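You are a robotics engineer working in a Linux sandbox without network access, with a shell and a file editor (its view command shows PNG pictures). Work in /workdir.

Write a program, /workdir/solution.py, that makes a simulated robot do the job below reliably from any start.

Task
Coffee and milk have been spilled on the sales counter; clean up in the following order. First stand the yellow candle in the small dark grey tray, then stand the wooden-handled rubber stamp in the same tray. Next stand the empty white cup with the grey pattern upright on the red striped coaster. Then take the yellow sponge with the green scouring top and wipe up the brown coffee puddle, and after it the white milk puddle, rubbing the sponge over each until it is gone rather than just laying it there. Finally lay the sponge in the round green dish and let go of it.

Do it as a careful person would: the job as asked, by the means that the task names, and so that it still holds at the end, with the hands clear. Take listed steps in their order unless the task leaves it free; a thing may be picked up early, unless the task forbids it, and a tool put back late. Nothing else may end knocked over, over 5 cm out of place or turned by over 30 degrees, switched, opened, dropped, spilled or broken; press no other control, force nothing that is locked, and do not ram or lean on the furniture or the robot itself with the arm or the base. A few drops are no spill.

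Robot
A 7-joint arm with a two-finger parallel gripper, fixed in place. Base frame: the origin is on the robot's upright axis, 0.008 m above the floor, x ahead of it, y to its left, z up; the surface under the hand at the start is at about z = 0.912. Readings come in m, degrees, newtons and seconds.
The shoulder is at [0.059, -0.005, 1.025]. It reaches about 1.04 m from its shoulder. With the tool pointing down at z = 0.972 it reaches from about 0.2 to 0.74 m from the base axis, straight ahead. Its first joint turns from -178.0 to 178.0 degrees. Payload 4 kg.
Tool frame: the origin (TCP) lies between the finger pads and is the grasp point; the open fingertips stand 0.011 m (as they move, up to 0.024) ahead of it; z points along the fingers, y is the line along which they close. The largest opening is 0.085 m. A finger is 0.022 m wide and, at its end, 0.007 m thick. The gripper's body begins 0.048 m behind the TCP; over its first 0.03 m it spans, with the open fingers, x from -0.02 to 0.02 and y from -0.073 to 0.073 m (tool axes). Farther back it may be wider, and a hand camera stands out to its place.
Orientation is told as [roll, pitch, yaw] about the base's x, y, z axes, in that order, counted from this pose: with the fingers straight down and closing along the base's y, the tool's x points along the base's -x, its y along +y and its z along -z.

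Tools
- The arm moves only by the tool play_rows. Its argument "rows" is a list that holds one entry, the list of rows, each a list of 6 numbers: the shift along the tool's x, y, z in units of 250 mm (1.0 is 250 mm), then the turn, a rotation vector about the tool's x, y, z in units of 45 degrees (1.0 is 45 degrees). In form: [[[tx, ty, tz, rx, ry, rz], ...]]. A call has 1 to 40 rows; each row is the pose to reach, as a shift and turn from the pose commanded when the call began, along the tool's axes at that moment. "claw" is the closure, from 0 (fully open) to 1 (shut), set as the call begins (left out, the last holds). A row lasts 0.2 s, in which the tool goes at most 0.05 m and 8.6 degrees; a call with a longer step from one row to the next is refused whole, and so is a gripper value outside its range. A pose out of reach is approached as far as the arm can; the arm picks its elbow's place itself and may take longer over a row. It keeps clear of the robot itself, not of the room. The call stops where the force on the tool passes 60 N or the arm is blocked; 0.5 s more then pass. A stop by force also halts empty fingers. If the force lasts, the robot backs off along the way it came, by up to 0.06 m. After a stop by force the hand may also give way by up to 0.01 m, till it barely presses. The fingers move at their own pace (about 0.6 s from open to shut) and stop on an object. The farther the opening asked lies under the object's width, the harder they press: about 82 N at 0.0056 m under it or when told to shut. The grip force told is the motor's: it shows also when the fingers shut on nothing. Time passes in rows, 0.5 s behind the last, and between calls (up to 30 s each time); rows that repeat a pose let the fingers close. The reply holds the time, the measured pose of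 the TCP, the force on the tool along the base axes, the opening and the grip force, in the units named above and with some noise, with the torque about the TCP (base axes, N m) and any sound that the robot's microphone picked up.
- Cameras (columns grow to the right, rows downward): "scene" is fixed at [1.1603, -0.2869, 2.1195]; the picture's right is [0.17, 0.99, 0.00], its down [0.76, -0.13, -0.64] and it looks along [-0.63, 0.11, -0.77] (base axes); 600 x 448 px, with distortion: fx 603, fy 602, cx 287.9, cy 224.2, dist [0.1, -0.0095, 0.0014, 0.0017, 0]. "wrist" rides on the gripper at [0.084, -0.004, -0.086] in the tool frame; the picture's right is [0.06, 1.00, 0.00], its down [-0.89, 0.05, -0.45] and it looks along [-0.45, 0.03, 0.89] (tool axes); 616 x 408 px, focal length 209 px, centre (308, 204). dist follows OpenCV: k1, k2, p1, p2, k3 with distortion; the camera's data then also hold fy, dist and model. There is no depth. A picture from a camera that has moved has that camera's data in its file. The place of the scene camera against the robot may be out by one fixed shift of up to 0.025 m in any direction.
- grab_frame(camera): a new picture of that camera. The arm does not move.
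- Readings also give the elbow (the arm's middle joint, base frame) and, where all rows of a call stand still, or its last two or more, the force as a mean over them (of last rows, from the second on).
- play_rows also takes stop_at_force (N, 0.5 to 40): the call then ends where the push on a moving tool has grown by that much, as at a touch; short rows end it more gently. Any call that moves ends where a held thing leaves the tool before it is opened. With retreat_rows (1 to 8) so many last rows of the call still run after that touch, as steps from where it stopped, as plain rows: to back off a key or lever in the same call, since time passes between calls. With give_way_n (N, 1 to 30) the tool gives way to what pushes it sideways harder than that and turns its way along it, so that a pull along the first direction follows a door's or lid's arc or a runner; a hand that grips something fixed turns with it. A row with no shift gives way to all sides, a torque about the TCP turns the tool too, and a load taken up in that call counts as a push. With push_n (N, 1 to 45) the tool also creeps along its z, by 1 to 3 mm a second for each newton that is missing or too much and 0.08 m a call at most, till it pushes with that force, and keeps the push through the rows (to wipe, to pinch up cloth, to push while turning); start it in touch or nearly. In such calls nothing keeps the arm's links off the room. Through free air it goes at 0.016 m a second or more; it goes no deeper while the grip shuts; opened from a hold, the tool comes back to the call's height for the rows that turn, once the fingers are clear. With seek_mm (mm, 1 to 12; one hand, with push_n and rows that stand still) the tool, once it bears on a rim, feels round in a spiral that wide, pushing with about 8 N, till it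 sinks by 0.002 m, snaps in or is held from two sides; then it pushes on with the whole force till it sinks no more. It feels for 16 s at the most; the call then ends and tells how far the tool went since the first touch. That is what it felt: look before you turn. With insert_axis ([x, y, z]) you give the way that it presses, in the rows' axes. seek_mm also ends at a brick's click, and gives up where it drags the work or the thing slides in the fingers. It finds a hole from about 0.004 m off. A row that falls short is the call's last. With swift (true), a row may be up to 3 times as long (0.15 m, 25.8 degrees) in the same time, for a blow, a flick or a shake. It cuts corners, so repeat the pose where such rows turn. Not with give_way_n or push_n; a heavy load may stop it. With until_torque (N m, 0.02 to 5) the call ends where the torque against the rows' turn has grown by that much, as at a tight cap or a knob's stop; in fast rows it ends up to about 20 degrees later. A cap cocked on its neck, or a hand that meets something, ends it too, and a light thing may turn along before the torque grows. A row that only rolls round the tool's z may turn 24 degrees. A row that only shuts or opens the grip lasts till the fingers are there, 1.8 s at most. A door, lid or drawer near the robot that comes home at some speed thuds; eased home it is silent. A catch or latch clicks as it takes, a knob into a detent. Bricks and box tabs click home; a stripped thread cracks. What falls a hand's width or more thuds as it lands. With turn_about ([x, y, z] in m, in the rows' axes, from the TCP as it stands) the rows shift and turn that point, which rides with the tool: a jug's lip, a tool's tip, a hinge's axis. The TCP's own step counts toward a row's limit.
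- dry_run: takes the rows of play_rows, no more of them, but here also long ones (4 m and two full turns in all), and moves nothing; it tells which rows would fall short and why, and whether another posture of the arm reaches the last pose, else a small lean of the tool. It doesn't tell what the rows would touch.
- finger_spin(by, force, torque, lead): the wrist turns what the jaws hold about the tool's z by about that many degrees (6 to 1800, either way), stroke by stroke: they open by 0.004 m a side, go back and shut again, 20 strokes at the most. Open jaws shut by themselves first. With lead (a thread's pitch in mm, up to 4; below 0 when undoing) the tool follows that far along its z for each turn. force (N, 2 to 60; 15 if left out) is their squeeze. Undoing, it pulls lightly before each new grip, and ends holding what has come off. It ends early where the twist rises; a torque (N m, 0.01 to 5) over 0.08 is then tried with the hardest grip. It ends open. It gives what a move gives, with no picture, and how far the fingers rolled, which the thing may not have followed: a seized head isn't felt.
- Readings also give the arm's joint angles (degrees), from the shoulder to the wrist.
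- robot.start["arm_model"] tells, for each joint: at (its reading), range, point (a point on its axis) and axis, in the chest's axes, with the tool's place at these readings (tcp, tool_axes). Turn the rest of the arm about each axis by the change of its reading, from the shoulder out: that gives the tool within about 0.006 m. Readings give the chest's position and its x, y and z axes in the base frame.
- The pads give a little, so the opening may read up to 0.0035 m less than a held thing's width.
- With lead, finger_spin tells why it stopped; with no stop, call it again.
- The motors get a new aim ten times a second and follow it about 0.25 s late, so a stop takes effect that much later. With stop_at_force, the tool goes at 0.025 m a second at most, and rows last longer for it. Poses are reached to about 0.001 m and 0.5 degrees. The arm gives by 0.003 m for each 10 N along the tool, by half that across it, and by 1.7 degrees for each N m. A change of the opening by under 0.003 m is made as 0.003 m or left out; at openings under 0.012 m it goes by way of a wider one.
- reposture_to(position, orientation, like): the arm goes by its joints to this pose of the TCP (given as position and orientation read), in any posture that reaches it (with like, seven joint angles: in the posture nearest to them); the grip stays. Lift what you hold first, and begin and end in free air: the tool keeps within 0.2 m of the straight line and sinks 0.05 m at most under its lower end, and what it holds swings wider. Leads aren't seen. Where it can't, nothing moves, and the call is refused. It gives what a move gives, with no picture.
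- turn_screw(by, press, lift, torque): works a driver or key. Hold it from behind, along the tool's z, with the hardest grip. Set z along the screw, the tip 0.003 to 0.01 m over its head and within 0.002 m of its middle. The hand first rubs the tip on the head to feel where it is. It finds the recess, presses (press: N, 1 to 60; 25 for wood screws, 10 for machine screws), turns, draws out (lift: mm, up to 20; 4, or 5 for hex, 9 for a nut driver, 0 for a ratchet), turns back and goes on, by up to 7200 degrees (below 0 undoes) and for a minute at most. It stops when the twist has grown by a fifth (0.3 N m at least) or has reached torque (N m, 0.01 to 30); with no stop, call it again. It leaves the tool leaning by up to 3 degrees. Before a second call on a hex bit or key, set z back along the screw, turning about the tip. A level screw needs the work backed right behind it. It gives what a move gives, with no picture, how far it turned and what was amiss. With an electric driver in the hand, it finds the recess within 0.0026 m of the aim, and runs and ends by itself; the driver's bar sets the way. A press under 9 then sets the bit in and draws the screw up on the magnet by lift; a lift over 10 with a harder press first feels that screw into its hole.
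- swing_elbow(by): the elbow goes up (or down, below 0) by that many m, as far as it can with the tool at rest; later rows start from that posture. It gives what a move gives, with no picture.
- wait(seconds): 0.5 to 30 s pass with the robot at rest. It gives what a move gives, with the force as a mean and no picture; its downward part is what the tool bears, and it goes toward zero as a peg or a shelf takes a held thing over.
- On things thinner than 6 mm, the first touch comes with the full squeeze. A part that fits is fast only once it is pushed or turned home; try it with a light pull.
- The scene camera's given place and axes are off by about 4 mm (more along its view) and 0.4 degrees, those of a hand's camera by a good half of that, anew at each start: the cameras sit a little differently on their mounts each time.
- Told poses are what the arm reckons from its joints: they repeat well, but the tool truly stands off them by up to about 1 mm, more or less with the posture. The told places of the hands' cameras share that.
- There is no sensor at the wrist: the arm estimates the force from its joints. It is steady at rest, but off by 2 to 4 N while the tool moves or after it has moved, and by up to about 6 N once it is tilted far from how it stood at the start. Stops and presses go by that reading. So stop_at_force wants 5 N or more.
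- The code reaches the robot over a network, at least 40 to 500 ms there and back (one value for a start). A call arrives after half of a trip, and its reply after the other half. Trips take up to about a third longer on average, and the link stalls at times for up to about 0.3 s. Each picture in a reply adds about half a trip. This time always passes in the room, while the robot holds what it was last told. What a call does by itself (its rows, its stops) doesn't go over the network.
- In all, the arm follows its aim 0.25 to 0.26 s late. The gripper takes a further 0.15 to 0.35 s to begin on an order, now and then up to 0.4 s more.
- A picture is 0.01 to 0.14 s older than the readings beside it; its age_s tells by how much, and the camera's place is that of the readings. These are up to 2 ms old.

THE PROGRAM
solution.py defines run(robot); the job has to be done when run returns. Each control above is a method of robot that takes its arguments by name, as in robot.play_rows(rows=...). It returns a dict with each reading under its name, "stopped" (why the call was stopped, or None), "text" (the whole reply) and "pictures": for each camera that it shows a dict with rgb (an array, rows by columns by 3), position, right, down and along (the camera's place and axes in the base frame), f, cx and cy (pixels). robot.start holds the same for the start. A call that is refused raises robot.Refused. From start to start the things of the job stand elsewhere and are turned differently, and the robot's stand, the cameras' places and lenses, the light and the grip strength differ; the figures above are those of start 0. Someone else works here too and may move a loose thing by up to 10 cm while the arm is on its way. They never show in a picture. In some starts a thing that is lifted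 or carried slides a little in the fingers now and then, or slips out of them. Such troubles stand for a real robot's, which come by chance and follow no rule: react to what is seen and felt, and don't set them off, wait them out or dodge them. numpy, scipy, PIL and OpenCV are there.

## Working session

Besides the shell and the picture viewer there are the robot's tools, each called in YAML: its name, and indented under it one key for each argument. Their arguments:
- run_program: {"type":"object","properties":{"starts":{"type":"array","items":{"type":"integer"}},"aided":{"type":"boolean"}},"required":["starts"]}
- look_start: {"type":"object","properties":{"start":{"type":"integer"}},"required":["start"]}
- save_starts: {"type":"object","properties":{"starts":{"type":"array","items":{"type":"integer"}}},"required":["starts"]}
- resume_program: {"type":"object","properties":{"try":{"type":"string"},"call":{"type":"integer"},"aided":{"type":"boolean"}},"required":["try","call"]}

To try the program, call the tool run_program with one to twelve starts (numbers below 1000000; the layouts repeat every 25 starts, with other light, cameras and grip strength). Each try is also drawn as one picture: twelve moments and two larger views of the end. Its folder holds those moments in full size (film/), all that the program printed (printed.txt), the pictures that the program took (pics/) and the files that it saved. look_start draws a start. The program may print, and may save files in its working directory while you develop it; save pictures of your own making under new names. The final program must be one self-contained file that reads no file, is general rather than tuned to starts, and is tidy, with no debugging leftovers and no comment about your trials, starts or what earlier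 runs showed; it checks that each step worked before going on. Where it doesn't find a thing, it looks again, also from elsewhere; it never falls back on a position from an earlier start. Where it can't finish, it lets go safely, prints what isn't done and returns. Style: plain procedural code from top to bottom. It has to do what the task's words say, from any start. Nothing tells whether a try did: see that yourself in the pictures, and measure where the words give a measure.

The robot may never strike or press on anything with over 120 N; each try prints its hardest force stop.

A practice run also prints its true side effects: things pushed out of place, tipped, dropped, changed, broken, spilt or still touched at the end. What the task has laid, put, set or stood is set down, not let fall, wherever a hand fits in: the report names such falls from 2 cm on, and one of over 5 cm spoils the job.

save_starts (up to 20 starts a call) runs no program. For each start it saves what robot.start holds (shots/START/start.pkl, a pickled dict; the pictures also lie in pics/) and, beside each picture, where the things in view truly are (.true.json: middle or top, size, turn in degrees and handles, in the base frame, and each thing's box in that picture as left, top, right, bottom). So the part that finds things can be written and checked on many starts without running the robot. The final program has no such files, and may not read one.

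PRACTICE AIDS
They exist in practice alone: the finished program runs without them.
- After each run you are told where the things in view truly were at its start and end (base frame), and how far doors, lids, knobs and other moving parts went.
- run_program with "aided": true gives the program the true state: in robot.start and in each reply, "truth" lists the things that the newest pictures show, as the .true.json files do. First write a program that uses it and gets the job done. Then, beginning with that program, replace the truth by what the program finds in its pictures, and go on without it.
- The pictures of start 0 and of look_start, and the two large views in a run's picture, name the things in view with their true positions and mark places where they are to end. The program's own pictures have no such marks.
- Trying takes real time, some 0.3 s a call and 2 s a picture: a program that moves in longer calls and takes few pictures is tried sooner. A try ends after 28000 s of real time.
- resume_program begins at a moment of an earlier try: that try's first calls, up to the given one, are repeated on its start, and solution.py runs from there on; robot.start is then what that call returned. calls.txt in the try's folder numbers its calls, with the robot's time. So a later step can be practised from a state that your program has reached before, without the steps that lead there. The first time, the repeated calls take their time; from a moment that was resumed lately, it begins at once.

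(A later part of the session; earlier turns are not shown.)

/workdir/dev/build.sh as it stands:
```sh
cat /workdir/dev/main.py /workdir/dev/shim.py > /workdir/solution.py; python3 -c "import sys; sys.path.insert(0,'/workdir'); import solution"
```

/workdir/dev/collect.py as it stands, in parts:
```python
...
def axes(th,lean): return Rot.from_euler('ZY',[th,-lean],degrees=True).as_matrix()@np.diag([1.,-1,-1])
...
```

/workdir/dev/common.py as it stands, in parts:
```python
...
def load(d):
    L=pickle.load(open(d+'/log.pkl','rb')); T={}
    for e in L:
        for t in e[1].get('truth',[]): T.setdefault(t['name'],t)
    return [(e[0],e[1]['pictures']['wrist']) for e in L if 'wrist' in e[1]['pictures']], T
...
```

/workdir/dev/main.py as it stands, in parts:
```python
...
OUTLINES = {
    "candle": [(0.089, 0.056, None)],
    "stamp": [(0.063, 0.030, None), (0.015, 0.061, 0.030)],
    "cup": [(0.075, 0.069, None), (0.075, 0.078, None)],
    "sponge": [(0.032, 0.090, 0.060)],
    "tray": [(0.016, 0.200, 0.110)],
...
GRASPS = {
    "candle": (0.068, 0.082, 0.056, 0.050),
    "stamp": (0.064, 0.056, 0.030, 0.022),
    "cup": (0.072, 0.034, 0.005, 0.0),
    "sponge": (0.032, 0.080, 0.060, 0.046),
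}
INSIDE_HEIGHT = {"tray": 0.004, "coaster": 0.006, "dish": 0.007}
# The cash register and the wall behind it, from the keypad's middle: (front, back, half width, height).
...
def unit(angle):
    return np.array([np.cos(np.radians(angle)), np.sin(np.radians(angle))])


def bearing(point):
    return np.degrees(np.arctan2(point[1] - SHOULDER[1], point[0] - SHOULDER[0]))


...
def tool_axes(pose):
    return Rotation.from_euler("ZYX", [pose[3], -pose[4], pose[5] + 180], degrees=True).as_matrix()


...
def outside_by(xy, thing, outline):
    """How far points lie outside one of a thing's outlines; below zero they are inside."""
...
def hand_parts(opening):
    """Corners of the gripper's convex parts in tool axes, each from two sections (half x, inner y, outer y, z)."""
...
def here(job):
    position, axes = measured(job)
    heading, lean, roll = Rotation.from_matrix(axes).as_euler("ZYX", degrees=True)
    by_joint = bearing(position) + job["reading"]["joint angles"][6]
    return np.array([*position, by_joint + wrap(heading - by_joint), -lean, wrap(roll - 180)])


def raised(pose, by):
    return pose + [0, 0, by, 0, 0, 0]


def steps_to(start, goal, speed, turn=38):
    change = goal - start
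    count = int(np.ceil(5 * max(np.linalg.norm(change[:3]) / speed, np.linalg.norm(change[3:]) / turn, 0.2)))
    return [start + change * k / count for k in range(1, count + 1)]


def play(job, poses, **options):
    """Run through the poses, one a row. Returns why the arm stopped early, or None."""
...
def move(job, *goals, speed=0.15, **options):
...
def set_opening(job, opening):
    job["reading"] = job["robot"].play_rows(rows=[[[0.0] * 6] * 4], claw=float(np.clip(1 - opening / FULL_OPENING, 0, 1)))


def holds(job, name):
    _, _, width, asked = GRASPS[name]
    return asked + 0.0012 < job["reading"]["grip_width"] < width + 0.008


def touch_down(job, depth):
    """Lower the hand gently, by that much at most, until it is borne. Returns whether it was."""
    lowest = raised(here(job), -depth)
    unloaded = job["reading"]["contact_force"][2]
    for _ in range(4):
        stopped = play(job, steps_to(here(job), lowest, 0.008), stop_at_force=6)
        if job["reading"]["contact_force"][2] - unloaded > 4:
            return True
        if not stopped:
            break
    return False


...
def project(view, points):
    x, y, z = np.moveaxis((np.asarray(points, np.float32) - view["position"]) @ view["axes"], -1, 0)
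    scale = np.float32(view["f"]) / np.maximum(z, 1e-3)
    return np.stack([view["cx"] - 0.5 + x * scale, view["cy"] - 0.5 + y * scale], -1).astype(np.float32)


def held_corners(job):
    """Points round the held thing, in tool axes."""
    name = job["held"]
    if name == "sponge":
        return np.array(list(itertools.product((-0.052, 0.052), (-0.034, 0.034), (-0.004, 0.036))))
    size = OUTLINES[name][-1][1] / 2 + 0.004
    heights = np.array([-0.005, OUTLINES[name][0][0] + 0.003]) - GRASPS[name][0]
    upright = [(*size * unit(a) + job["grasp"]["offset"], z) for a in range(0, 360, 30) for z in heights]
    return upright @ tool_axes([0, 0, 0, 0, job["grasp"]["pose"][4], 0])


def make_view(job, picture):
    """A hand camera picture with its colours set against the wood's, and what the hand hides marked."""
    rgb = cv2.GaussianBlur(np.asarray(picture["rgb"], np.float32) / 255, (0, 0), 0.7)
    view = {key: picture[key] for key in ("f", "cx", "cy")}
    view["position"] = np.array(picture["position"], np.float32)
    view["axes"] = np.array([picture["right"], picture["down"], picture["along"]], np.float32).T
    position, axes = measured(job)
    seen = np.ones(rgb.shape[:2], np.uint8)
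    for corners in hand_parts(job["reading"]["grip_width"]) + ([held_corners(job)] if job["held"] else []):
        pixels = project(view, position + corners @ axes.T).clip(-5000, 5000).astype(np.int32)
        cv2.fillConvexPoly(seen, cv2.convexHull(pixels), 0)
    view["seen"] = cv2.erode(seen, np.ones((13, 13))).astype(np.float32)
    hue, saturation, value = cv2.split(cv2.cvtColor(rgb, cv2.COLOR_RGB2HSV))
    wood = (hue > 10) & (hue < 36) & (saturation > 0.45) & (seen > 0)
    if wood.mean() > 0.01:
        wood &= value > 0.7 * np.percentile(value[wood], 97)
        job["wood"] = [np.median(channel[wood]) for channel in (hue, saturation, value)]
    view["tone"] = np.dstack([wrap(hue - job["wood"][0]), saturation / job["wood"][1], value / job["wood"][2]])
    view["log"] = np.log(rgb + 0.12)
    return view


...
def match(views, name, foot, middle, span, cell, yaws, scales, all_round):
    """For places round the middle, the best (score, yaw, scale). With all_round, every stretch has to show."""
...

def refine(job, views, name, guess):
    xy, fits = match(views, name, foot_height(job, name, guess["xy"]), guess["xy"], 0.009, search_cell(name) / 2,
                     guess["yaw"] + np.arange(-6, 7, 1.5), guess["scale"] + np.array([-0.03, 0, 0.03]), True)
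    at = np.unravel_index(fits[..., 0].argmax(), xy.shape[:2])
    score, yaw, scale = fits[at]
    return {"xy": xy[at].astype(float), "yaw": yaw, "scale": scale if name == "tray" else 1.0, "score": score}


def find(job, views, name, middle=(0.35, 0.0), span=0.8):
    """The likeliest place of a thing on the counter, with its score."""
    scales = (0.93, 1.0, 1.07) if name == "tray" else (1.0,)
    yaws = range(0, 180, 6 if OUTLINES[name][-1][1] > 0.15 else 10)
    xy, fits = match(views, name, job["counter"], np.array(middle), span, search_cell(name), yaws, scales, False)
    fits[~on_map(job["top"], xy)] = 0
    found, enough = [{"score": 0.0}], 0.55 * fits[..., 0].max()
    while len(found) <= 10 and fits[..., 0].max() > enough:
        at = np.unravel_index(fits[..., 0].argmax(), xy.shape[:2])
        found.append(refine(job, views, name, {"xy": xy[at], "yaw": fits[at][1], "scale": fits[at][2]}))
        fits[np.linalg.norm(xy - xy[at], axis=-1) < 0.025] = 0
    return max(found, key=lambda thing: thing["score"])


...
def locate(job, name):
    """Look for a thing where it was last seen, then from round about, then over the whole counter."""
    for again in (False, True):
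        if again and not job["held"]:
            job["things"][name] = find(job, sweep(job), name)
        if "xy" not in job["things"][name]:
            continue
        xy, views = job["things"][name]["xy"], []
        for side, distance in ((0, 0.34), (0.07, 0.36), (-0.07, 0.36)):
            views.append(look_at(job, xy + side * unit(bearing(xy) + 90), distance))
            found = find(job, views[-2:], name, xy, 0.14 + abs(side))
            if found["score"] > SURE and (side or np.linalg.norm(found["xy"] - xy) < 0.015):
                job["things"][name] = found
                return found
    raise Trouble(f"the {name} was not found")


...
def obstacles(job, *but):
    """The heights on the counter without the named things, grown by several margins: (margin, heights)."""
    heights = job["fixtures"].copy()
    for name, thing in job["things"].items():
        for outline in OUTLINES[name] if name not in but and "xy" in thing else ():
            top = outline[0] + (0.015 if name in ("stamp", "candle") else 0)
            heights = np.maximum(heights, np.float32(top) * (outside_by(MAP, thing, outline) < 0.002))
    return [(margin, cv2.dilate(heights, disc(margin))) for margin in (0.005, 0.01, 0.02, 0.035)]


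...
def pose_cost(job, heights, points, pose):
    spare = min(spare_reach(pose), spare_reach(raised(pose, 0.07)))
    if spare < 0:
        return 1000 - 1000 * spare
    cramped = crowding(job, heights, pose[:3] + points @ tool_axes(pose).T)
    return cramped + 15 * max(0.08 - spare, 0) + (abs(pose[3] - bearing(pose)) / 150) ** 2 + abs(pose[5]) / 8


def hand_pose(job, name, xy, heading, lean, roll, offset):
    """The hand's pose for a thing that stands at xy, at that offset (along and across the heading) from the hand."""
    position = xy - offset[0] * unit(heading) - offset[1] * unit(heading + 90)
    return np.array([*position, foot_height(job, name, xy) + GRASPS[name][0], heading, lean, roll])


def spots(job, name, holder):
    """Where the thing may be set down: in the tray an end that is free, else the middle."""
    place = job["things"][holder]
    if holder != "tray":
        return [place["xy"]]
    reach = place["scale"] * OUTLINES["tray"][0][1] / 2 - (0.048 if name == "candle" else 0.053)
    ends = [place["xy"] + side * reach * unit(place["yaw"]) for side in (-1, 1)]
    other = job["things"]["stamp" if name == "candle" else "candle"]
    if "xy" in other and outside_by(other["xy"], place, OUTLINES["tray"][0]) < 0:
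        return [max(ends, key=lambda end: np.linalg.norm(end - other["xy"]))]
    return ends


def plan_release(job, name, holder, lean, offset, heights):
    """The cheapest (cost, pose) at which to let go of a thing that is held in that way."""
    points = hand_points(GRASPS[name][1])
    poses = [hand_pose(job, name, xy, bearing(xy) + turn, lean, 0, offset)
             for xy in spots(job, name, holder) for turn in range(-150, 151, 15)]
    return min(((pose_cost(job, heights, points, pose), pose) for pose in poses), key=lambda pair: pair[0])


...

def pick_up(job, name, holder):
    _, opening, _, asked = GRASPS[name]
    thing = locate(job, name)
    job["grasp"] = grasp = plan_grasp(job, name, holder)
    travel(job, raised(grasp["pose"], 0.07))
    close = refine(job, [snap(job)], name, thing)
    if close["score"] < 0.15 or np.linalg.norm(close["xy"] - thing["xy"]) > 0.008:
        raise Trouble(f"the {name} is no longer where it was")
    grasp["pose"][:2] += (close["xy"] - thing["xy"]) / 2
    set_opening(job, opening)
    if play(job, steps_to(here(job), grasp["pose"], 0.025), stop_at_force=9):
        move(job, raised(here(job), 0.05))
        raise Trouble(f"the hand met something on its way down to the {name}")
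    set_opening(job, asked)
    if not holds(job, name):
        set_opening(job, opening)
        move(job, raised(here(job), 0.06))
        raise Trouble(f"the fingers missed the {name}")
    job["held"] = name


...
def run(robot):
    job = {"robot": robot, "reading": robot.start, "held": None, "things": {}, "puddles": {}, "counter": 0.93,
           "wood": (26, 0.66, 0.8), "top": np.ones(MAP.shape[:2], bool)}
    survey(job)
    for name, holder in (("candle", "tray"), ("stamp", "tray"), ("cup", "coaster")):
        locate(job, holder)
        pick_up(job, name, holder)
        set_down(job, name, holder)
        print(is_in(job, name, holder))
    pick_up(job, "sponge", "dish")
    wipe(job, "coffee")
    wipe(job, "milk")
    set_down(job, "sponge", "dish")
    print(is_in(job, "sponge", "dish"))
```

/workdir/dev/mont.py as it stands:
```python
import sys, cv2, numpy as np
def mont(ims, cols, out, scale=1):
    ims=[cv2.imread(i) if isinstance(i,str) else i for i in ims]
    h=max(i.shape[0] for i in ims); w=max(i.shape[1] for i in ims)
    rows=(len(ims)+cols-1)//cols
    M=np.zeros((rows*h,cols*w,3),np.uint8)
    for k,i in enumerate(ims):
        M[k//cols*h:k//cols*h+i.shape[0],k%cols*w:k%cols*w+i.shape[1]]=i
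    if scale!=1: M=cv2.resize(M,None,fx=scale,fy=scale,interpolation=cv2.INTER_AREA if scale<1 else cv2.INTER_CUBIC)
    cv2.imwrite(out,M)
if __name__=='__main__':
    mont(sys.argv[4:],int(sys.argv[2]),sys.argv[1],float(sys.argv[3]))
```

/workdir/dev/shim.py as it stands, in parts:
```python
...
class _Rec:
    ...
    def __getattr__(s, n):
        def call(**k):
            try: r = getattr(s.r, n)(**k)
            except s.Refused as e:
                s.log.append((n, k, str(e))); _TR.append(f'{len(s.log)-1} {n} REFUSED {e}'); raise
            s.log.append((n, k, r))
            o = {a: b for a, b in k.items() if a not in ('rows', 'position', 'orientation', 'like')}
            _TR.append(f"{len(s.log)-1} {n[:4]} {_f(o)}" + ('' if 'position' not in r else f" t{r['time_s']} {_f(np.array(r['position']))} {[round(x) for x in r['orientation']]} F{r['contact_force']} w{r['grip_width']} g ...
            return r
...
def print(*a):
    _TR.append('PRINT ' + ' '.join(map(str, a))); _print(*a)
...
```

```bash
cd /workdir; sed -n '25,$p' runs/007_start13/trace.txt | cut -c1-260
```

```text
   counter_height  -> 0.916
   find keypad -> {xy=[0.68, -0.06] yaw=84.000 scale=1.000 score=0.536}
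   find tray -> {xy=[0.492, -0.492] yaw=84.000 scale=1.070 score=0.584}
   find coaster -> {xy=[0.508, 0.484] yaw=90.000 scale=1.000 score=0.574}
   find dish -> {xy=[0.476, 0.306] yaw=0.000 scale=1.000 score=0.527}
   find candle -> {xy=[0.377, -0.256] yaw=0.000 scale=1.000 score=0.519}
   find stamp -> {xy=[0.38, -0.416] yaw=121.500 scale=1.000 score=0.420}
   find cup -> {xy=[0.584, 0.174] yaw=0.000 scale=1.000 score=0.518}
   find sponge -> {xy=[0.43, 0.112] yaw=81.500 scale=1.000 score=0.544}
   find_puddle coffee -> arr(189, 2)
   find_puddle milk -> arr(336, 2)
25 play {} t64.2 [0.408,-0.394,1.129] [0,30,132] F[-2.3,-3.2,-0.5] w0.0853 g0.0  
26 grab {camera=wrist}
   find tray -> {xy=[0.492, -0.494] yaw=84.000 scale=1.040 score=0.590}
27 play {} t69.4 [0.309,-0.202,1.149] [0,19,141] F[-0.4,-1.2,0.8] w0.0853 g0.1  
28 grab {camera=wrist}
   find candle -> {xy=[0.376, -0.256] yaw=0.000 scale=1.000 score=0.573}
   plan_grasp candle tray -> {cost=0.290 pose=[0.376, -0.256, 0.984, -39.017, 20.0, 0.0] offset=[0.0, 0.0]}
29 play {} t71.7 [0.376,-0.256,1.053] [0,20,141] F[-4.0,-0.3,-1.6] w0.0853 g0.0  
30 grab {camera=wrist}
   refine candle -> {xy=[0.377, -0.257] yaw=0.000 scale=1.000 score=0.486}
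31 play {claw=0.035} t73.4 [0.376,-0.255,1.053] [0,20,141] F[-3.5,-1.4,-1.9] w0.0824 g0.1  
32 play {stop_at_force=9} t76.8 [0.377,-0.257,0.983] [0,20,141] F[-3.8,-0.2,1.0] w0.0821 g0.1  
33 play {claw=0.412} t79.5 [0.377,-0.257,0.984] [0,20,141] F[-3.1,-1.5,-0.2] w0.0544 g19.6  
   plan_release candle tray -> (0.040,[0.498, -0.438, 0.988, -15.03, 20.0, 0.0])
34 play {} t83.0 [0.498,-0.439,1.022] [0,20,165] F[0.2,-0.5,-2.8] w0.0544 g18.9  
35 grab {camera=wrist}
   refine tray -> {xy=[0.494, -0.494] yaw=85.500 scale=1.040 score=0.427}
36 play {} t85.1 [0.499,-0.438,1.011] [0,20,165] F[0.1,0.4,-2.3] w0.0544 g18.8  
37 play {stop_at_force=6} t89.2 [0.498,-0.439,0.99] [0,20,165] F[-0.2,0.6,0.3] w0.0544 g19.7 stopped in row 17: the force on the tool changed by as much as was asked; the commanded pose now lies on the row's line,as far along as the tool got 
38 play {stop_at_force=6} t90.9 [0.497,-0.439,0.99] [0,20,165] F[-0.4,0.6,0.0] w0.0544 g18.9 stopped in row 5: the force on the tool changed by as much as was asked; the commanded pose now lies on the row's line,as far along as the tool got 
39 play {stop_at_force=6} t92.6 [0.498,-0.438,0.99] [0,20,165] F[-1.2,-0.2,-0.4] w0.0544 g18.6 stopped in row 5: the force on the tool changed by as much as was asked; the commanded pose now lies on the row's line,as far along as the tool got 
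40 play {stop_at_force=6} t94.2 [0.498,-0.438,0.99] [0,20,165] F[-1.1,-0.6,-0.1] w0.0544 g19.5 stopped in row 5: the force on the tool changed by as much as was asked; the commanded pose now lies on the row's line,as far along as the tool got 
```

```bash
cd /workdir; cat > dev/ed.py <<'E'
P='/workdir/dev/main.py'
def rep(a,b,n=1):
    s=open(P).read(); assert s.count(a)==n,(s.count(a),a); open(P,'w').write(s.replace(a,b))
def fn(name,new):
    "replace top-level function"
    import re
    s=open(P).read(); a=s.index(f'\ndef {name}(')+1; m=re.search(r'\n\n\n',s[a:]); b=a+m.start() if m else len(s.rstrip())
    open(P,'w').write(s[:a]+new.strip('\n')+s[b:] if new.strip() else s[:a]+s[b+3:])
E
cd dev; python3 - <<'E'
from ed import *
fn('touch_down','''
def touch_down(job, depth):
    """Lower the hand gently, by that much at most, until it stops twice at one height. Returns whether it did."""
    lowest, last = raised(here(job), -depth), np.inf
    while play(job, steps_to(here(job), lowest, 0.008), stop_at_force=6):
        if last - here(job)[2] < 0.0015:
            return True
        last = here(job)[2]
    return False
''')
rep('(0.068, 0.082, 0.056, 0.050)','(0.068, 0.082, 0.056, 0.044)')
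rep('(0.064, 0.056, 0.030, 0.022)','(0.064, 0.056, 0.030, 0.018)')
rep('"tray": 0.004','"tray": 0.006')
E
sed -i "s/{r\['stopped'\] or ''}/{(r['stopped'] or '')[:70]}/" shim.py; sh build.sh
```

```text
(no output)
```

run_program:
  starts: [13]
  aided: true

```text
start 13: the program crashed; ended at 229 s after 114 calls; force stops 0; side effects: counter sponge was laid on the spill, not wiped over it; picture: runs/008_start13/film.png
truly, at the start (base frame, m): beeswax candle middle [0.374, -0.258, 0.955], turned -58.0 degrees; jewellery tray middle [0.492, -0.495, 0.919], turned -96.0 degrees; rubber stamp middle [0.378, -0.418, 0.949], turned 120.0 degrees; white dye cup middle [0.584, 0.172, 0.948], turned 159.0 degrees; felted coaster middle [0.509, 0.483, 0.913], turned 180.0 degrees; sponge middle [0.429, 0.11, 0.926]; glazed dish middle [0.476, 0.306, 0.925], turned 173.0 degrees; cash register zero key middle [0.613, 0.014, 1.034], slid to -0.0 (shut 0.0, open 0.006); cash register one key middle [0.655, 0.05, 1.034], slid to -0.0 (shut 0.0, open 0.006); cash register two key middle [0.651, 0.01, 1.034], slid to -0.0 (shut 0.0, open 0.006); cash register three key middle [0.646, -0.029, 1.034], slid to -0.0 (shut 0.0, open 0.006); cash register four key middle [0.693, 0.046, 1.034], slid to -0.0 (shut 0.0, open 0.006); cash register open key middle [0.615, -0.097, 1.034], slid to -0.0 (shut 0.0, open 0.006); cash register five key middle [0.688, 0.006, 1.034], slid to -0.0 (shut 0.0, open 0.006); cash register six key middle [0.684, -0.033, 1.034], slid to -0.0 (shut 0.0, open 0.006); cash register seven key middle [0.73, 0.042, 1.034], slid to -0.0 (shut 0.0, open 0.006)
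truly, at the end (base frame, m): beeswax candle middle [0.495, -0.436, 0.961], turned -33.0 degrees; jewellery tray middle [0.492, -0.495, 0.919], turned -96.0 degrees; rubber stamp middle [0.487, -0.544, 0.955], turned 106.0 degrees; white dye cup middle [0.506, 0.491, 0.954], turned -126.0 degrees; felted coaster middle [0.509, 0.483, 0.913], turned 180.0 degrees; sponge middle [0.429, 0.11, 0.926]; glazed dish middle [0.476, 0.306, 0.925], turned 173.0 degrees; spare till roll middle [0.604, 0.569, 0.935], turned -166.0 degrees; receipt printer lid middle [0.791, 0.287, 1.02], turned to -0.0 degrees (shut 0.0, open 95.0); spare till roll middle [0.527, 0.636, 0.935], turned 160.0 degrees; cash register one key middle [0.655, 0.05, 1.034], slid to -0.0 (shut 0.0, open 0.006); cash register zero key middle [0.613, 0.014, 1.034], slid to -0.0 (shut 0.0, open 0.006); receipt printer middle [0.766, 0.29, 0.96], turned -96.0 degrees; cash register four key middle [0.693, 0.046, 1.034], slid to -0.0 (shut 0.0, open 0.006); cash register two key middle [0.651, 0.01, 1.034], slid to -0.0 (shut 0.0, open 0.006); cash register seven key middle [0.73, 0.042, 1.034], slid to -0.0 (shut 0.0, open 0.006)
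truly, parts that move: cash register zero key slides from 0 (shut) to 6 (open) mm: -0 at the start, -0 to -0 on the way, -0 at the end; cash register one key slides from 0 (shut) to 6 (open) mm: -0 at the start, -0 to -0 on the way, -0 at the end; cash register two key slides from 0 (shut) to 6 (open) mm: -0 at the start, -0 to -0 on the way, -0 at the end; cash register three key slides from 0 (shut) to 6 (open) mm: -0 at the start, -0 to -0 on the way, -0 at the end; cash register four key slides from 0 (shut) to 6 (open) mm: -0 at the start, -0 to -0 on the way, -0 at the end; cash register open key slides from 0 (shut) to 6 (open) mm: -0 at the start, -0 to -0 on the way, -0 at the end; cash register five key slides from 0 (shut) to 6 (open) mm: -0 at the start, -0 to -0 on the way, -0 at the end; cash register six key slides from 0 (shut) to 6 (open) mm: -0 at the start, -0 to -0 on the way, -0 at the end
True
True
Traceback (most recent call last):
  File "solution.py", line 742, in run
    try: _run(rec)
         ~~~~^^^^^
  File "solution.py", line 694, in run
    print(is_in(job, name, holder))
          ~~~~~^^^^^^^^^^^^^^^^^^^
  File "solution.py", line 663, in is_in
    place, thing = locate(job, holder), locate(job, name)
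                   ~~~~~~^^^^^^^^^^^^^
  File "solution.py", line 428, in locate
    raise Trouble(f"the {name} was not found")
<run_path>.Trouble: the coaster was not found
```

```bash
cd /workdir; sed -n '/^33 /,/^80 /p' runs/008_start13/trace.txt | grep -v grab| cut -c1-125; cd runs/008_start13/pics; ls *wrist.png | sed -n '15,28p' | tr '\n' ' '; python3 ../../../dev/mont.py ../../../dev/a.png 3 0.7 $(ls *wrist.png | sed -n '16p;18p;22p;24p;28p;29p')
```

```text
33 play {claw=0.482} t80.9 [0.377,-0.257,0.984] [0,20,141] F[-0.9,-2.8,1.6] w0.0544 g19.8  
   plan_release candle tray -> (0.040,[0.497, -0.435, 0.989, -14.905, 20.0, 0.0])
34 play {} t84.4 [0.497,-0.435,1.021] [0,20,165] F[-3.1,-1.0,-4.1] w0.0544 g19.4  
   refine tray -> {xy=[0.494, -0.492] yaw=84.000 scale=1.040 score=0.427}
36 play {} t86.4 [0.497,-0.436,1.011] [0,20,165] F[-2.1,0.3,-1.1] w0.0544 g19.8  
37 play {stop_at_force=6} t90.6 [0.497,-0.435,0.989] [0,20,165] F[-0.5,0.1,1.2] w0.0544 g19.5 stopped in row 17: the force on
38 play {stop_at_force=6} t92.3 [0.497,-0.435,0.989] [0,20,165] F[-1.2,0.4,1.3] w0.0544 g19.5 stopped in row 5: the force on 
39 play {claw=0.035} t94.1 [0.497,-0.435,0.989] [0,20,165] F[-1.3,0.0,0.4] w0.0821 g0.1  
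40 play {} t96.0 [0.497,-0.436,1.055] [0,20,165] F[-3.6,-0.6,-0.4] w0.0821 g0.0  
41 play {} t98.2 [0.406,-0.396,1.127] [-1,30,131] F[0.2,-1.8,-2.3] w0.0821 g0.1  
   find tray -> {xy=[0.492, -0.494] yaw=84.000 scale=1.040 score=0.544}
43 play {} t101.2 [0.408,-0.346,1.131] [0,28,135] F[0.2,0.3,-2.2] w0.0821 g0.1  
   find candle -> {xy=[0.496, -0.433] yaw=0.000 scale=1.000 score=0.600}
PRINT True
45 play {} t102.7 [0.406,-0.396,1.127] [0,29,131] F[-1.5,0.5,-1.6] w0.0821 g0.1  
   find tray -> {xy=[0.492, -0.494] yaw=84.000 scale=1.040 score=0.543}
47 play {} t105.9 [0.311,-0.328,1.137] [0,25,128] F[0.3,-2.3,-1.3] w0.0821 g0.0  
   find stamp -> {xy=[0.38, -0.416] yaw=121.500 scale=1.000 score=0.504}
   plan_grasp stamp tray -> {cost=1.289 pose=[0.38, -0.416, 0.979, -52.448, 20.0, 0.0] offset=[0.0, 0.0]}
49 play {} t109.3 [0.38,-0.416,1.048] [0,20,127] F[0.7,-1.1,-3.3] w0.0821 g0.0  
   refine stamp -> {xy=[0.38, -0.417] yaw=121.500 scale=1.000 score=0.368}
51 play {claw=0.341} t112.2 [0.38,-0.416,1.048] [0,20,127] F[0.7,-1.0,-3.3] w0.0562 g0.0  
52 play {stop_at_force=9} t115.7 [0.38,-0.417,0.979] [0,20,127] F[-0.7,-0.8,-3.4] w0.0562 g0.0  
53 play {claw=0.788} t117.7 [0.38,-0.417,0.979] [0,20,128] F[-0.3,-1.0,-3.2] w0.031 g20.0  
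   plan_release stamp tray -> (1.020,[0.487, -0.545, 0.985, -66.929, 20.0, 0.0])
54 play {} t121.0 [0.486,-0.545,1.029] [0,20,113] F[-0.2,0.0,-3.2] w0.031 g20.0  
   refine tray -> {xy=[0.496, -0.502] yaw=84.000 scale=1.010 score=0.237}
56 play {} t123.3 [0.486,-0.544,1.007] [0,20,113] F[-1.4,-1.8,-1.8] w0.031 g19.2  
57 play {stop_at_force=6} t127.8 [0.487,-0.544,0.984] [0,20,113] F[-1.9,-3.4,-0.8] w0.031 g20.0 stopped in row 19: the force 
58 play {stop_at_force=6} t129.5 [0.487,-0.545,0.984] [0,20,113] F[-1.9,-3.4,-1.2] w0.031 g19.4 stopped in row 5: the force o
59 play {claw=0.341} t131.3 [0.487,-0.545,0.985] [0,20,113] F[-1.8,-3.6,-1.8] w0.0565 g0.0  
60 play {} t133.2 [0.487,-0.544,1.049] [0,20,113] F[-1.5,-1.8,-2.5] w0.0569 g0.0  
61 play {} t135.5 [0.406,-0.396,1.127] [0,30,131] F[0.7,-2.9,-2.6] w0.0569 g0.1  
   find tray -> {xy=[0.492, -0.494] yaw=84.000 scale=1.040 score=0.457}
63 play {} t139.0 [0.403,-0.439,1.125] [0,31,128] F[-0.4,1.4,-2.9] w0.0569 g0.0  
   find stamp -> {xy=[0.489, -0.542] yaw=107.000 scale=1.000 score=0.455}
PRINT True
65 play {} t147.9 [0.419,0.389,1.128] [0,29,-133] F[-0.3,-0.7,-1.8] w0.0569 g0.1  
   find coaster -> {xy=[0.508, 0.484] yaw=0.000 scale=1.000 score=0.593}
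67 play {} t151.8 [0.473,0.136,1.134] [0,26,-162] F[-0.4,-0.3,-0.6] w0.0569 g0.1  
   find cup -> {xy=[0.584, 0.174] yaw=0.000 scale=1.000 score=0.565}
   plan_grasp cup coaster -> {cost=0.458 pose=[0.585, 0.211, 0.987, -1.647, 20.0, 0.0] offset=[0.0, -0.037]}
69 play {} t154.5 [0.585,0.21,1.058] [0,20,178] F[-2.3,0.5,-0.4] w0.0569 g0.1  
   refine cup -> {xy=[0.586, 0.174] yaw=0.000 scale=1.000 score=0.450}
71 play {claw=0.600} t156.8 [0.585,0.21,1.058] [0,20,178] F[-2.2,0.5,-0.7] w0.0335 g0.1  
72 play {stop_at_force=9} t160.4 [0.586,0.211,0.986] [0,20,178] F[-1.8,-0.5,-0.3] w0.0335 g0.1  
73 play {claw=1.000} t162.3 [0.587,0.211,0.988] [0,20,178] F[-1.4,0.2,0.0] w0.0094 g19.8  
   plan_release cup coaster -> (0.006,[0.475, 0.501, 0.993, 62.212, 20.0, 0.0])
74 play {} t166.9 [0.476,0.502,1.039] [0,20,-118] F[-1.4,0.7,-3.7] w0.0086 g20.0  
   refine coaster -> {xy=[0.506, 0.488] yaw=-1.500 scale=1.000 score=0.193}
76 play {} t168.7 [0.474,0.5,1.015] [0,20,-118] F[-0.2,1.7,-1.5] w0.0086 g19.9  
77 play {stop_at_force=6} t172.5 [0.475,0.501,0.996] [0,20,-118] F[-2.7,0.6,0.5] w0.0086 g19.6 stopped in row 16: the force o
78 play {stop_at_force=6} t174.2 [0.474,0.5,0.995] [1,20,-118] F[-1.2,1.2,-1.1] w0.0086 g19.7 stopped in row 5: the force on 
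79 play {claw=0.600} t176.4 [0.474,0.501,0.995] [0,20,-118] F[-1.3,1.7,-0.4] w0.0346 g0.0  
80 play {} t178.3 [0.475,0.5,1.06] [1,20,-118] F[-2.4,0.0,-0.3] w0.0346 g0.0  
036_wrist.png 043_wrist.png 052_wrist.png 055_wrist.png 057_wrist.png 059_wrist.png 062_wrist.png 068_wrist.png 077_wrist.png 080_wrist.png 083_wrist.png 085_wrist.png 087_wrist.png 094_wrist.png 
```

View /workdir/dev/a.png

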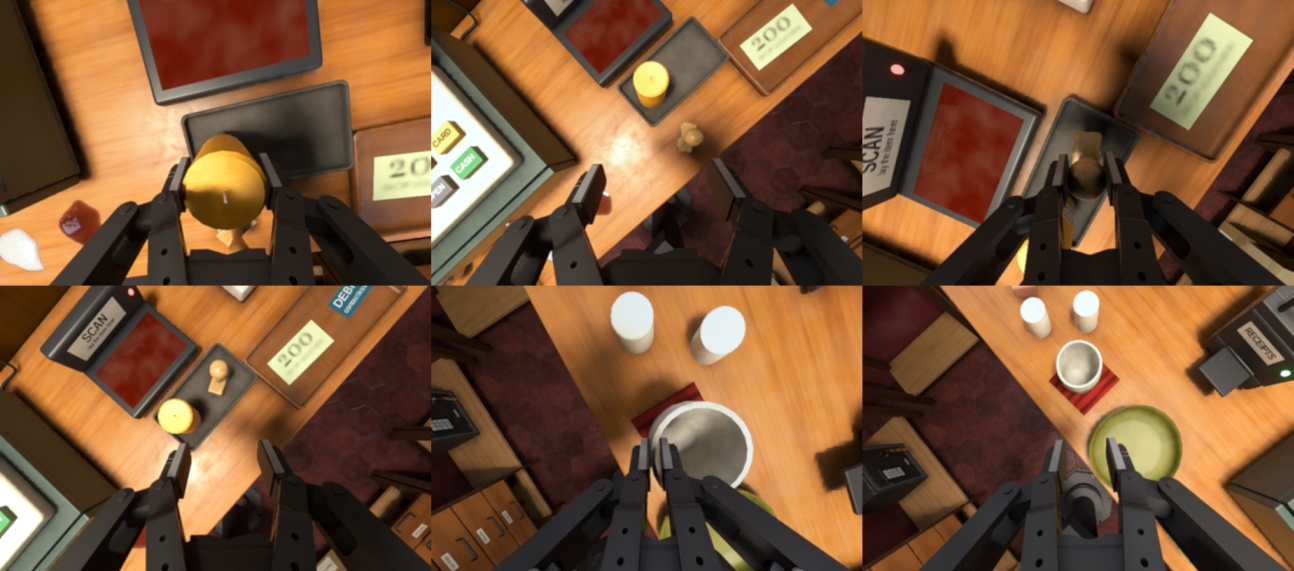

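```bash
cd /workdir/dev; python3 - <<'E'
from ed import *
rep('''def held_corners(job):''','''def standing_corners(name):
    """Points round a thing that stands at the origin."""
    size = OUTLINES[name][-1][1] / 2 + 0.005
    return np.array([(*size * unit(a), z) for a in range(0, 360, 30) for z in (-0.003, OUTLINES[name][0][0] + 0.003)])


def held_corners(job):''')
fn('held_corners','''
def held_corners(job):
    """Points round the held thing, in tool axes."""
    name, grasp = job["held"], job["grasp"]
    if name == "sponge":
        return np.array(list(itertools.product((-0.052, 0.052), (-0.034, 0.034), (-0.004, 0.036))))
    return (standing_corners(name) + [*grasp["offset"], -GRASPS[name][0]]) @ tool_axes(grasp["pose"] * [0, 0, 0, 0, 1, 1])


def hiding(view, bodies):
    """The view with these convex bodies marked as not seen."""
    seen = np.ones_like(view["seen"])
    for corners in bodies:
        cv2.fillConvexPoly(seen, cv2.convexHull(project(view, corners).clip(-5000, 5000).astype(np.int32)), 0)
    return dict(view, seen=seen * view["seen"])
''')
rep('''    seen = np.ones(rgb.shape[:2], np.uint8)
    for corners in hand_parts(job["reading"]["grip_width"]) + ([held_corners(job)] if job["held"] else []):
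        pixels = project(view, position + corners @ axes.T).clip(-5000, 5000).astype(np.int32)
        cv2.fillConvexPoly(seen, cv2.convexHull(pixels), 0)
    view["seen"] = cv2.erode(seen, np.ones((13, 13))).astype(np.float32)
''','''    parts = hand_parts(job["reading"]["grip_width"]) + ([held_corners(job)] if job["held"] else [])
    view = hiding(dict(view, seen=np.ones(rgb.shape[:2], np.float32)), [position + part @ axes.T for part in parts])
    view["seen"] = cv2.erode(view["seen"], np.ones((11, 11)))
''')
rep('& (seen > 0)\n    if wood','& (view["seen"] > 0)\n    if wood')
rep('''def refine(job, views, name, guess):
''','''def uncluttered(job, views, name):
    """The views without the things that stand in the named holder."""
    if name not in INSIDE_HEIGHT:
        return views
    inside = [other for other in GRASPS if other != job["held"] and depth_in(job, other, name) > 0]
    bodies = [standing_corners(other) + [*job["things"][other]["xy"], job["counter"] + INSIDE_HEIGHT[name]] for other in inside]
    return [hiding(view, bodies) for view in views]


def depth_in(job, name, holder):
    """How far the thing's middle was last seen inside the holder's edge."""
    if name not in job["things"] or holder not in job["things"]:
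        return -np.inf
    return -outside_by(job["things"][name]["xy"], job["things"][holder], OUTLINES[holder][0])


def refine(job, views, name, guess):
    views = uncluttered(job, views, name)
''')
rep('''    xy, fits = match(views, name, job["counter"], np''','''    views = uncluttered(job, views, name)
    xy, fits = match(views, name, job["counter"], np''')
rep('[{"score": 0.0}]','[{"xy": np.array(middle), "yaw": 0.0, "scale": 1.0, "score": 0.0}]')
rep(' and "xy" in thing else',' else')
rep('''    other = job["things"]["stamp" if name == "candle" else "candle"]
    if "xy" in other and outside_by(other["xy"], place, OUTLINES["tray"][0]) < 0:
        return [max(ends, key=lambda end: np.linalg.norm(end - other["xy"]))]
    return ends''','''    other = "stamp" if name == "candle" else "candle"
    ends.sort(key=lambda end: -np.linalg.norm(end - job["things"][other]["xy"]))
    return ends[:1] if depth_in(job, other, "tray") > 0 else ends''')
rep('''    """Where the thing may be set down: in the tray an end that is free, else the middle."""''','''    """Where the thing may be set down, the best place first: in the tray a free end, else the middle."""''')
rep('''    poses = [hand_pose(job, name, xy, bearing(xy) + turn, lean, 0, offset)
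             for xy in spots(job, name, holder) for turn in range(-150, 151, 15)]
    return min(((pose_cost(job, heights, points, pose), pose) for pose in poses), key=lambda pair: pair[0])''','''    poses = [(rank, hand_pose(job, name, xy, bearing(xy) + turn, lean, 0, offset))
             for rank, xy in enumerate(spots(job, name, holder)) for turn in range(-150, 151, 15)]
    return min(((2 * rank + pose_cost(job, heights, points, pose), pose) for rank, pose in poses), key=lambda pair: pair[0])''')
rep('''        if "xy" not in job["things"][name]:
            continue
''','')
rep('("cup", "coaster")):','("cup", "coaster"))[:0]:')
import pickle
for n,k,r in pickle.load(open('../runs/008_start13/rec.pkl','rb')):
    for t in r.get('truth',[]):
        if t.get('tilt'): print(n,t['name'],t['tilt'],t['centre'])
E
sh build.sh
```

```text
play_rows beeswax candle 1 [0.496, -0.435, 0.992]
play_rows rubber stamp 1 [0.487, -0.544, 0.999]
grab_frame rubber stamp 1 [0.487, -0.544, 0.999]
play_rows white dye cup 1 [0.592, 0.178, 0.948]
play_rows white dye cup 3 [0.508, 0.492, 0.997]
grab_frame white dye cup 3 [0.508, 0.492, 0.997]
play_rows white dye cup 2 [0.507, 0.49, 0.974]
play_rows white dye cup 2 [0.507, 0.491, 0.954]
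play_rows white dye cup 1 [0.507, 0.49, 0.954]
```

run_program:
  starts: [13]
  aided: true

```text
start 13: the program crashed; ended at 81 s after 33 calls; force stops 0; side effects: counter sponge was laid on the spill, not wiped over it; picture: runs/009_start13/film.png
truly, at the start (base frame, m): beeswax candle middle [0.374, -0.258, 0.955], turned -58.0 degrees; jewellery tray middle [0.492, -0.495, 0.919], turned -96.0 degrees; rubber stamp middle [0.378, -0.418, 0.949], turned 120.0 degrees; white dye cup middle [0.584, 0.172, 0.948], turned 159.0 degrees; felted coaster middle [0.509, 0.483, 0.913], turned 180.0 degrees; sponge middle [0.429, 0.11, 0.926]; glazed dish middle [0.476, 0.306, 0.925], turned 173.0 degrees; cash register zero key middle [0.613, 0.014, 1.034], slid to -0.0 (shut 0.0, open 0.006); cash register one key middle [0.655, 0.05, 1.034], slid to -0.0 (shut 0.0, open 0.006); cash register two key middle [0.651, 0.01, 1.034], slid to -0.0 (shut 0.0, open 0.006); cash register three key middle [0.646, -0.029, 1.034], slid to -0.0 (shut 0.0, open 0.006); cash register four key middle [0.693, 0.046, 1.034], slid to -0.0 (shut 0.0, open 0.006); cash register open key middle [0.615, -0.097, 1.034], slid to -0.0 (shut 0.0, open 0.006); cash register five key middle [0.688, 0.006, 1.034], slid to -0.0 (shut 0.0, open 0.006); cash register six key middle [0.684, -0.033, 1.034], slid to -0.0 (shut 0.0, open 0.006); cash register seven key middle [0.73, 0.042, 1.034], slid to -0.0 (shut 0.0, open 0.006)
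truly, at the end (base frame, m): beeswax candle middle [0.374, -0.258, 0.955], turned -58.0 degrees; jewellery tray middle [0.492, -0.495, 0.919], turned -96.0 degrees; rubber stamp middle [0.378, -0.418, 0.949], turned 120.0 degrees; white dye cup middle [0.584, 0.172, 0.948], turned 159.0 degrees; felted coaster middle [0.509, 0.483, 0.913], turned 180.0 degrees; sponge middle [0.428, 0.11, 0.926]; glazed dish middle [0.476, 0.306, 0.925], turned 173.0 degrees; cash register zero key middle [0.613, 0.014, 1.034], slid to -0.0 (shut 0.0, open 0.006); cash register one key middle [0.655, 0.05, 1.034], slid to -0.0 (shut 0.0, open 0.006); cash register two key middle [0.651, 0.01, 1.034], slid to -0.0 (shut 0.0, open 0.006); cash register three key middle [0.646, -0.029, 1.034], slid to -0.0 (shut 0.0, open 0.006); cash register four key middle [0.693, 0.046, 1.034], slid to -0.0 (shut 0.0, open 0.006); cash register five key middle [0.688, 0.006, 1.034], slid to -0.0 (shut 0.0, open 0.006); cash register open key middle [0.615, -0.097, 1.034], slid to -0.0 (shut 0.0, open 0.006); cash register six key middle [0.684, -0.033, 1.034], slid to -0.0 (shut 0.0, open 0.006); cash drawer middle [0.661, -0.061, 0.946], slid to 0.0 (shut 0.0, open 0.2)
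truly, parts that move: cash register zero key slides from 0 (shut) to 6 (open) mm: -0 at the start, -0 to -0 on the way, -0 at the end; cash register one key slides from 0 (shut) to 6 (open) mm: -0 at the start, -0 to -0 on the way, -0 at the end; cash register two key slides from 0 (shut) to 6 (open) mm: -0 at the start, -0 to -0 on the way, -0 at the end; cash register three key slides from 0 (shut) to 6 (open) mm: -0 at the start, -0 to -0 on the way, -0 at the end; cash register four key slides from 0 (shut) to 6 (open) mm: -0 at the start, -0 to -0 on the way, -0 at the end; cash register open key slides from 0 (shut) to 6 (open) mm: -0 at the start, -0 to -0 on the way, -0 at the end; cash register five key slides from 0 (shut) to 6 (open) mm: -0 at the start, -0 to -0 on the way, -0 at the end; cash register six key slides from 0 (shut) to 6 (open) mm: -0 at the start, -0 to -0 on the way, -0 at the end
Traceback (most recent call last):
  File "solution.py", line 766, in run
    try: _run(rec)
         ~~~~^^^^^
  File "solution.py", line 719, in run
    pick_up(job, "sponge", "dish")
    ~~~~~~~^^^^^^^^^^^^^^^^^^^^^^^
  File "solution.py", line 639, in pick_up
    raise Trouble(f"the fingers missed the {name}")
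<run_path>.Trouble: the fingers missed the sponge
```

```bash
cd /workdir; tail -11 runs/009_start13/trace.txt | cut -c1-135
```

```text
26 grab {camera=wrist}
   find sponge -> {xy=[0.43, 0.112] yaw=83.000 scale=1.000 score=0.586}
   plan_grasp sponge dish -> {cost=0.195 pose=[0.43, 0.112, 0.948, 83.0, 0.0, 0.0] offset=[0.0, 0.0]}
27 play {} t69.2 [0.431,0.112,1.018] [0,0,-97] F[0.5,0.7,1.0] w0.0853 g0.1  
28 grab {camera=wrist}
   refine sponge -> {xy=[0.426, 0.116] yaw=83.000 scale=1.000 score=0.532}
29 play {claw=0.059} t71.3 [0.431,0.112,1.018] [0,0,-97] F[0.6,0.7,0.9] w0.0803 g0.0  
30 play {stop_at_force=9} t75.0 [0.428,0.114,0.948] [0,0,-97] F[-3.3,-0.5,0.4] w0.0799 g0.1  
31 play {claw=0.459} t77.2 [0.428,0.114,0.95] [0,0,-97] F[-3.6,-1.0,3.6] w0.0472 g5.0  
32 play {claw=0.059} t79.3 [0.428,0.114,0.948] [0,0,-97] F[-3.4,-0.7,0.6] w0.0803 g0.0  
33 play {} t80.7 [0.427,0.114,1.008] [0,0,-97] F[-1.1,-1.5,-2.1] w0.0803 g0.1  
```

```bash
cd /workdir/dev; python3 - <<'E'
from ed import *
fn('holds','''
def holds(job, name):
    return job["reading"]["grip_force"] > 1.5 and 0.003 < job["reading"]["grip_width"] < GRASPS[name][2] + 0.012
''')
rep('(0.032, 0.080, 0.060, 0.046)','(0.032, 0.078, 0.060, 0.040)')
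rep('''    set_opening(job, asked)
''','''    if name == "sponge":
        feel_counter(job)
    set_opening(job, asked)
''')
rep('''def pick_up(''','''def feel_counter(job):
    """Astride the sponge, touch the counter and rise again, so that the fingertips will stay clear of it."""
    touched = touch_down(job, 0.032)
    move(job, raised(here(job), 0.019 if touched else 0.032), speed=0.05)


def pick_up(''')
E
sh build.sh
```

```text
(no output)
```

run_program:
  starts: [13]
  aided: true

```text
start 13: the program crashed; ended at 151 s after 67 calls; force stops 0; side effects: counter sponge is still touched; picture: runs/010_start13/film.png
truly, at the start (base frame, m): beeswax candle middle [0.374, -0.258, 0.955], turned -58.0 degrees; jewellery tray middle [0.492, -0.495, 0.919], turned -96.0 degrees; rubber stamp middle [0.378, -0.418, 0.949], turned 120.0 degrees; white dye cup middle [0.584, 0.172, 0.948], turned 159.0 degrees; felted coaster middle [0.509, 0.483, 0.913], turned 180.0 degrees; sponge middle [0.429, 0.11, 0.926]; glazed dish middle [0.476, 0.306, 0.925], turned 173.0 degrees; cash register zero key middle [0.613, 0.014, 1.034], slid to -0.0 (shut 0.0, open 0.006); cash register one key middle [0.655, 0.05, 1.034], slid to -0.0 (shut 0.0, open 0.006); cash register two key middle [0.651, 0.01, 1.034], slid to -0.0 (shut 0.0, open 0.006); cash register three key middle [0.646, -0.029, 1.034], slid to -0.0 (shut 0.0, open 0.006); cash register four key middle [0.693, 0.046, 1.034], slid to -0.0 (shut 0.0, open 0.006); cash register open key middle [0.615, -0.097, 1.034], slid to -0.0 (shut 0.0, open 0.006); cash register five key middle [0.688, 0.006, 1.034], slid to -0.0 (shut 0.0, open 0.006); cash register six key middle [0.684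, -0.033, 1.034], slid to -0.0 (shut 0.0, open 0.006); cash register seven key middle [0.73, 0.042, 1.034], slid to -0.0 (shut 0.0, open 0.006)
truly, at the end (base frame, m): beeswax candle middle [0.374, -0.258, 0.955], turned -58.0 degrees; jewellery tray middle [0.492, -0.495, 0.919], turned -96.0 degrees; rubber stamp middle [0.378, -0.418, 0.949], turned 120.0 degrees; white dye cup middle [0.584, 0.172, 0.948], turned 159.0 degrees; felted coaster middle [0.509, 0.483, 0.913], turned 180.0 degrees; sponge middle [0.339, -0.592, 1.038]; glazed dish middle [0.476, 0.306, 0.925], turned 173.0 degrees; gift voucher middle [0.381, -0.69, 0.916], turned -100.0 degrees; payment tray middle [0.374, -0.755, 0.919], turned -96.0 degrees; bank card middle [0.364, -0.846, 0.916], turned -91.0 degrees; price scanner middle [0.654, -0.483, 0.96], turned -96.0 degrees; sales counter pendants drawer middle [0.46, -0.794, 0.773], slid to 0.0 (shut 0.0, open 0.328); card reader middle [0.622, -0.781, 0.96], turned -96.0 degrees
truly, parts that move: cash register zero key slides from 0 (shut) to 6 (open) mm: -0 at the start, -0 to -0 on the way, -0 at the end; cash register one key slides from 0 (shut) to 6 (open) mm: -0 at the start, -0 to -0 on the way, -0 at the end; cash register two key slides from 0 (shut) to 6 (open) mm: -0 at the start, -0 to -0 on the way, -0 at the end; cash register three key slides from 0 (shut) to 6 (open) mm: -0 at the start, -0 to -0 on the way, -0 at the end; cash register four key slides from 0 (shut) to 6 (open) mm: -0 at the start, -0 to -0 on the way, -0 at the end; cash register open key slides from 0 (shut) to 6 (open) mm: -0 at the start, -0 to -0 on the way, -0 at the end; cash register five key slides from 0 (shut) to 6 (open) mm: -0 at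 the start, -0 to -0 on the way, -0 at the end; cash register six key slides from 0 (shut) to 6 (open) mm: -0 at the start, -0 to -0 on the way, -0 at the end
Traceback (most recent call last):
  File "solution.py", line 773, in run
    try: _run(rec)
         ~~~~^^^^^
  File "solution.py", line 728, in run
    wipe(job, "milk")
    ~~~~^^^^^^^^^^^^^
  File "solution.py", line 706, in wipe
    carry(job, pose)
    ~~~~~^^^^^^^^^^^
  File "solution.py", line 662, in carry
    move(job, *over, raised(goal, min(high - goal[2], 0.06)), speed=0.1)
    ~~~~^^^^^^^^^^^^^^^^^^^^^^^^^^^^^^^^^^^^^^^^^^^^^^^^^^^^^^^^^^^^^^^^
  File "solution.py", line 202, in move
    raise Trouble(f"the arm stopped: {stopped}")
<run_path>.Trouble: the arm stopped: it fell short of its aim
```

```bash
cd /workdir; sed -n '/^30 /,$p' runs/010_start13/trace.txt | grep -v grab | cut -c1-105 | head -24;  cd runs/010_start13/pics; python3 ../../../dev/mont.py ../../../dev/a.png 3 0.8 $(ls *wrist.png | sed -n '15,20p')
```

```text
30 play {stop_at_force=9} t74.8 [0.428,0.113,0.946] [0,0,-97] F[-3.3,-0.8,-0.3] w0.0781 g0.0  
31 play {stop_at_force=6} t79.1 [0.428,0.113,0.924] [0,0,-97] F[-3.1,-0.1,1.8] w0.0785 g0.6 stopped in ro
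32 play {stop_at_force=6} t80.5 [0.428,0.113,0.924] [0,0,-97] F[-3.0,-0.6,1.7] w0.0785 g0.3 stopped in ro
33 play {} t81.6 [0.428,0.113,0.942] [0,0,-97] F[-2.6,0.2,-0.5] w0.0785 g0.1  
34 play {claw=0.529} t84.4 [0.429,0.113,0.944] [0,0,-97] F[-2.1,0.0,5.3] w0.0418 g7.8  
35 play {} t90.1 [0.436,-0.051,1.017] [0,0,108] F[-0.7,1.2,-1.7] w0.0418 g5.7  
36 play {} t94.0 [0.441,-0.167,1.007] [0,0,-4] F[-1.0,0.7,0.6] w0.0418 g5.9  
37 play {} t95.0 [0.442,-0.167,0.959] [0,0,-4] F[-0.2,1.2,0.0] w0.0418 g5.7  
38 play {stop_at_force=6} t98.5 [0.442,-0.167,0.944] [0,0,-4] F[-1.2,0.0,1.9] w0.0428 g7.8 stopped in row
39 play {stop_at_force=6} t100.3 [0.442,-0.168,0.943] [0,0,-3] F[-2.3,1.0,3.2] w0.0425 g8.5 stopped in ro
40 play {stop_at_force=6} t102.1 [0.442,-0.167,0.942] [0,0,-4] F[-2.5,0.1,5.2] w0.0425 g7.7 stopped in ro
41 play {push_n=8} t104.9 [0.442,-0.171,0.939] [-1,0,-4] F[-3.0,-6.6,5.0] w0.0428 g8.2  
42 play {} t106.4 [0.442,-0.167,0.985] [0,0,-4] F[-0.9,-1.4,-2.4] w0.0418 g6.3  
43 play {} t108.3 [0.463,-0.17,1.105] [0,0,-4] F[-1.5,-1.6,-0.8] w0.0425 g5.7  
46 play {} t111.3 [0.441,-0.167,0.972] [0,0,-4] F[-1.3,1.7,-1.7] w0.0425 g5.7  
47 play {} t112.1 [0.442,-0.168,0.959] [0,0,-3] F[-0.8,0.0,-1.8] w0.0425 g5.6  
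48 play {stop_at_force=6} t115.5 [0.442,-0.168,0.945] [0,0,-3] F[-1.1,-2.8,-0.2] w0.0425 g6.8 stopped in 
49 play {stop_at_force=6} t117.2 [0.443,-0.168,0.943] [0,0,-3] F[-1.5,-2.3,3.0] w0.0425 g8.4 stopped in r
50 play {stop_at_force=6} t119.3 [0.443,-0.168,0.941] [0,0,-3] F[-2.4,-2.5,4.2] w0.0428 g8.6 stopped in r
51 play {stop_at_force=6} t121.2 [0.443,-0.169,0.941] [0,0,-3] F[-2.1,-1.6,4.0] w0.0428 g8.0 stopped in r
52 play {push_n=8} t124.0 [0.442,-0.172,0.937] [0,0,-3] F[-2.2,-7.4,6.2] w0.0428 g8.6  
53 play {} t125.1 [0.442,-0.168,0.984] [1,0,-3] F[-1.3,-1.0,-3.4] w0.0418 g6.1  
54 play {} t127.0 [0.464,-0.17,1.106] [0,0,-3] F[-2.4,-1.7,-1.1] w0.0418 g6.2  
57 play {} t129.9 [0.442,-0.168,0.971] [0,0,-4] F[-1.0,0.9,-2.2] w0.0418 g6.0  
```

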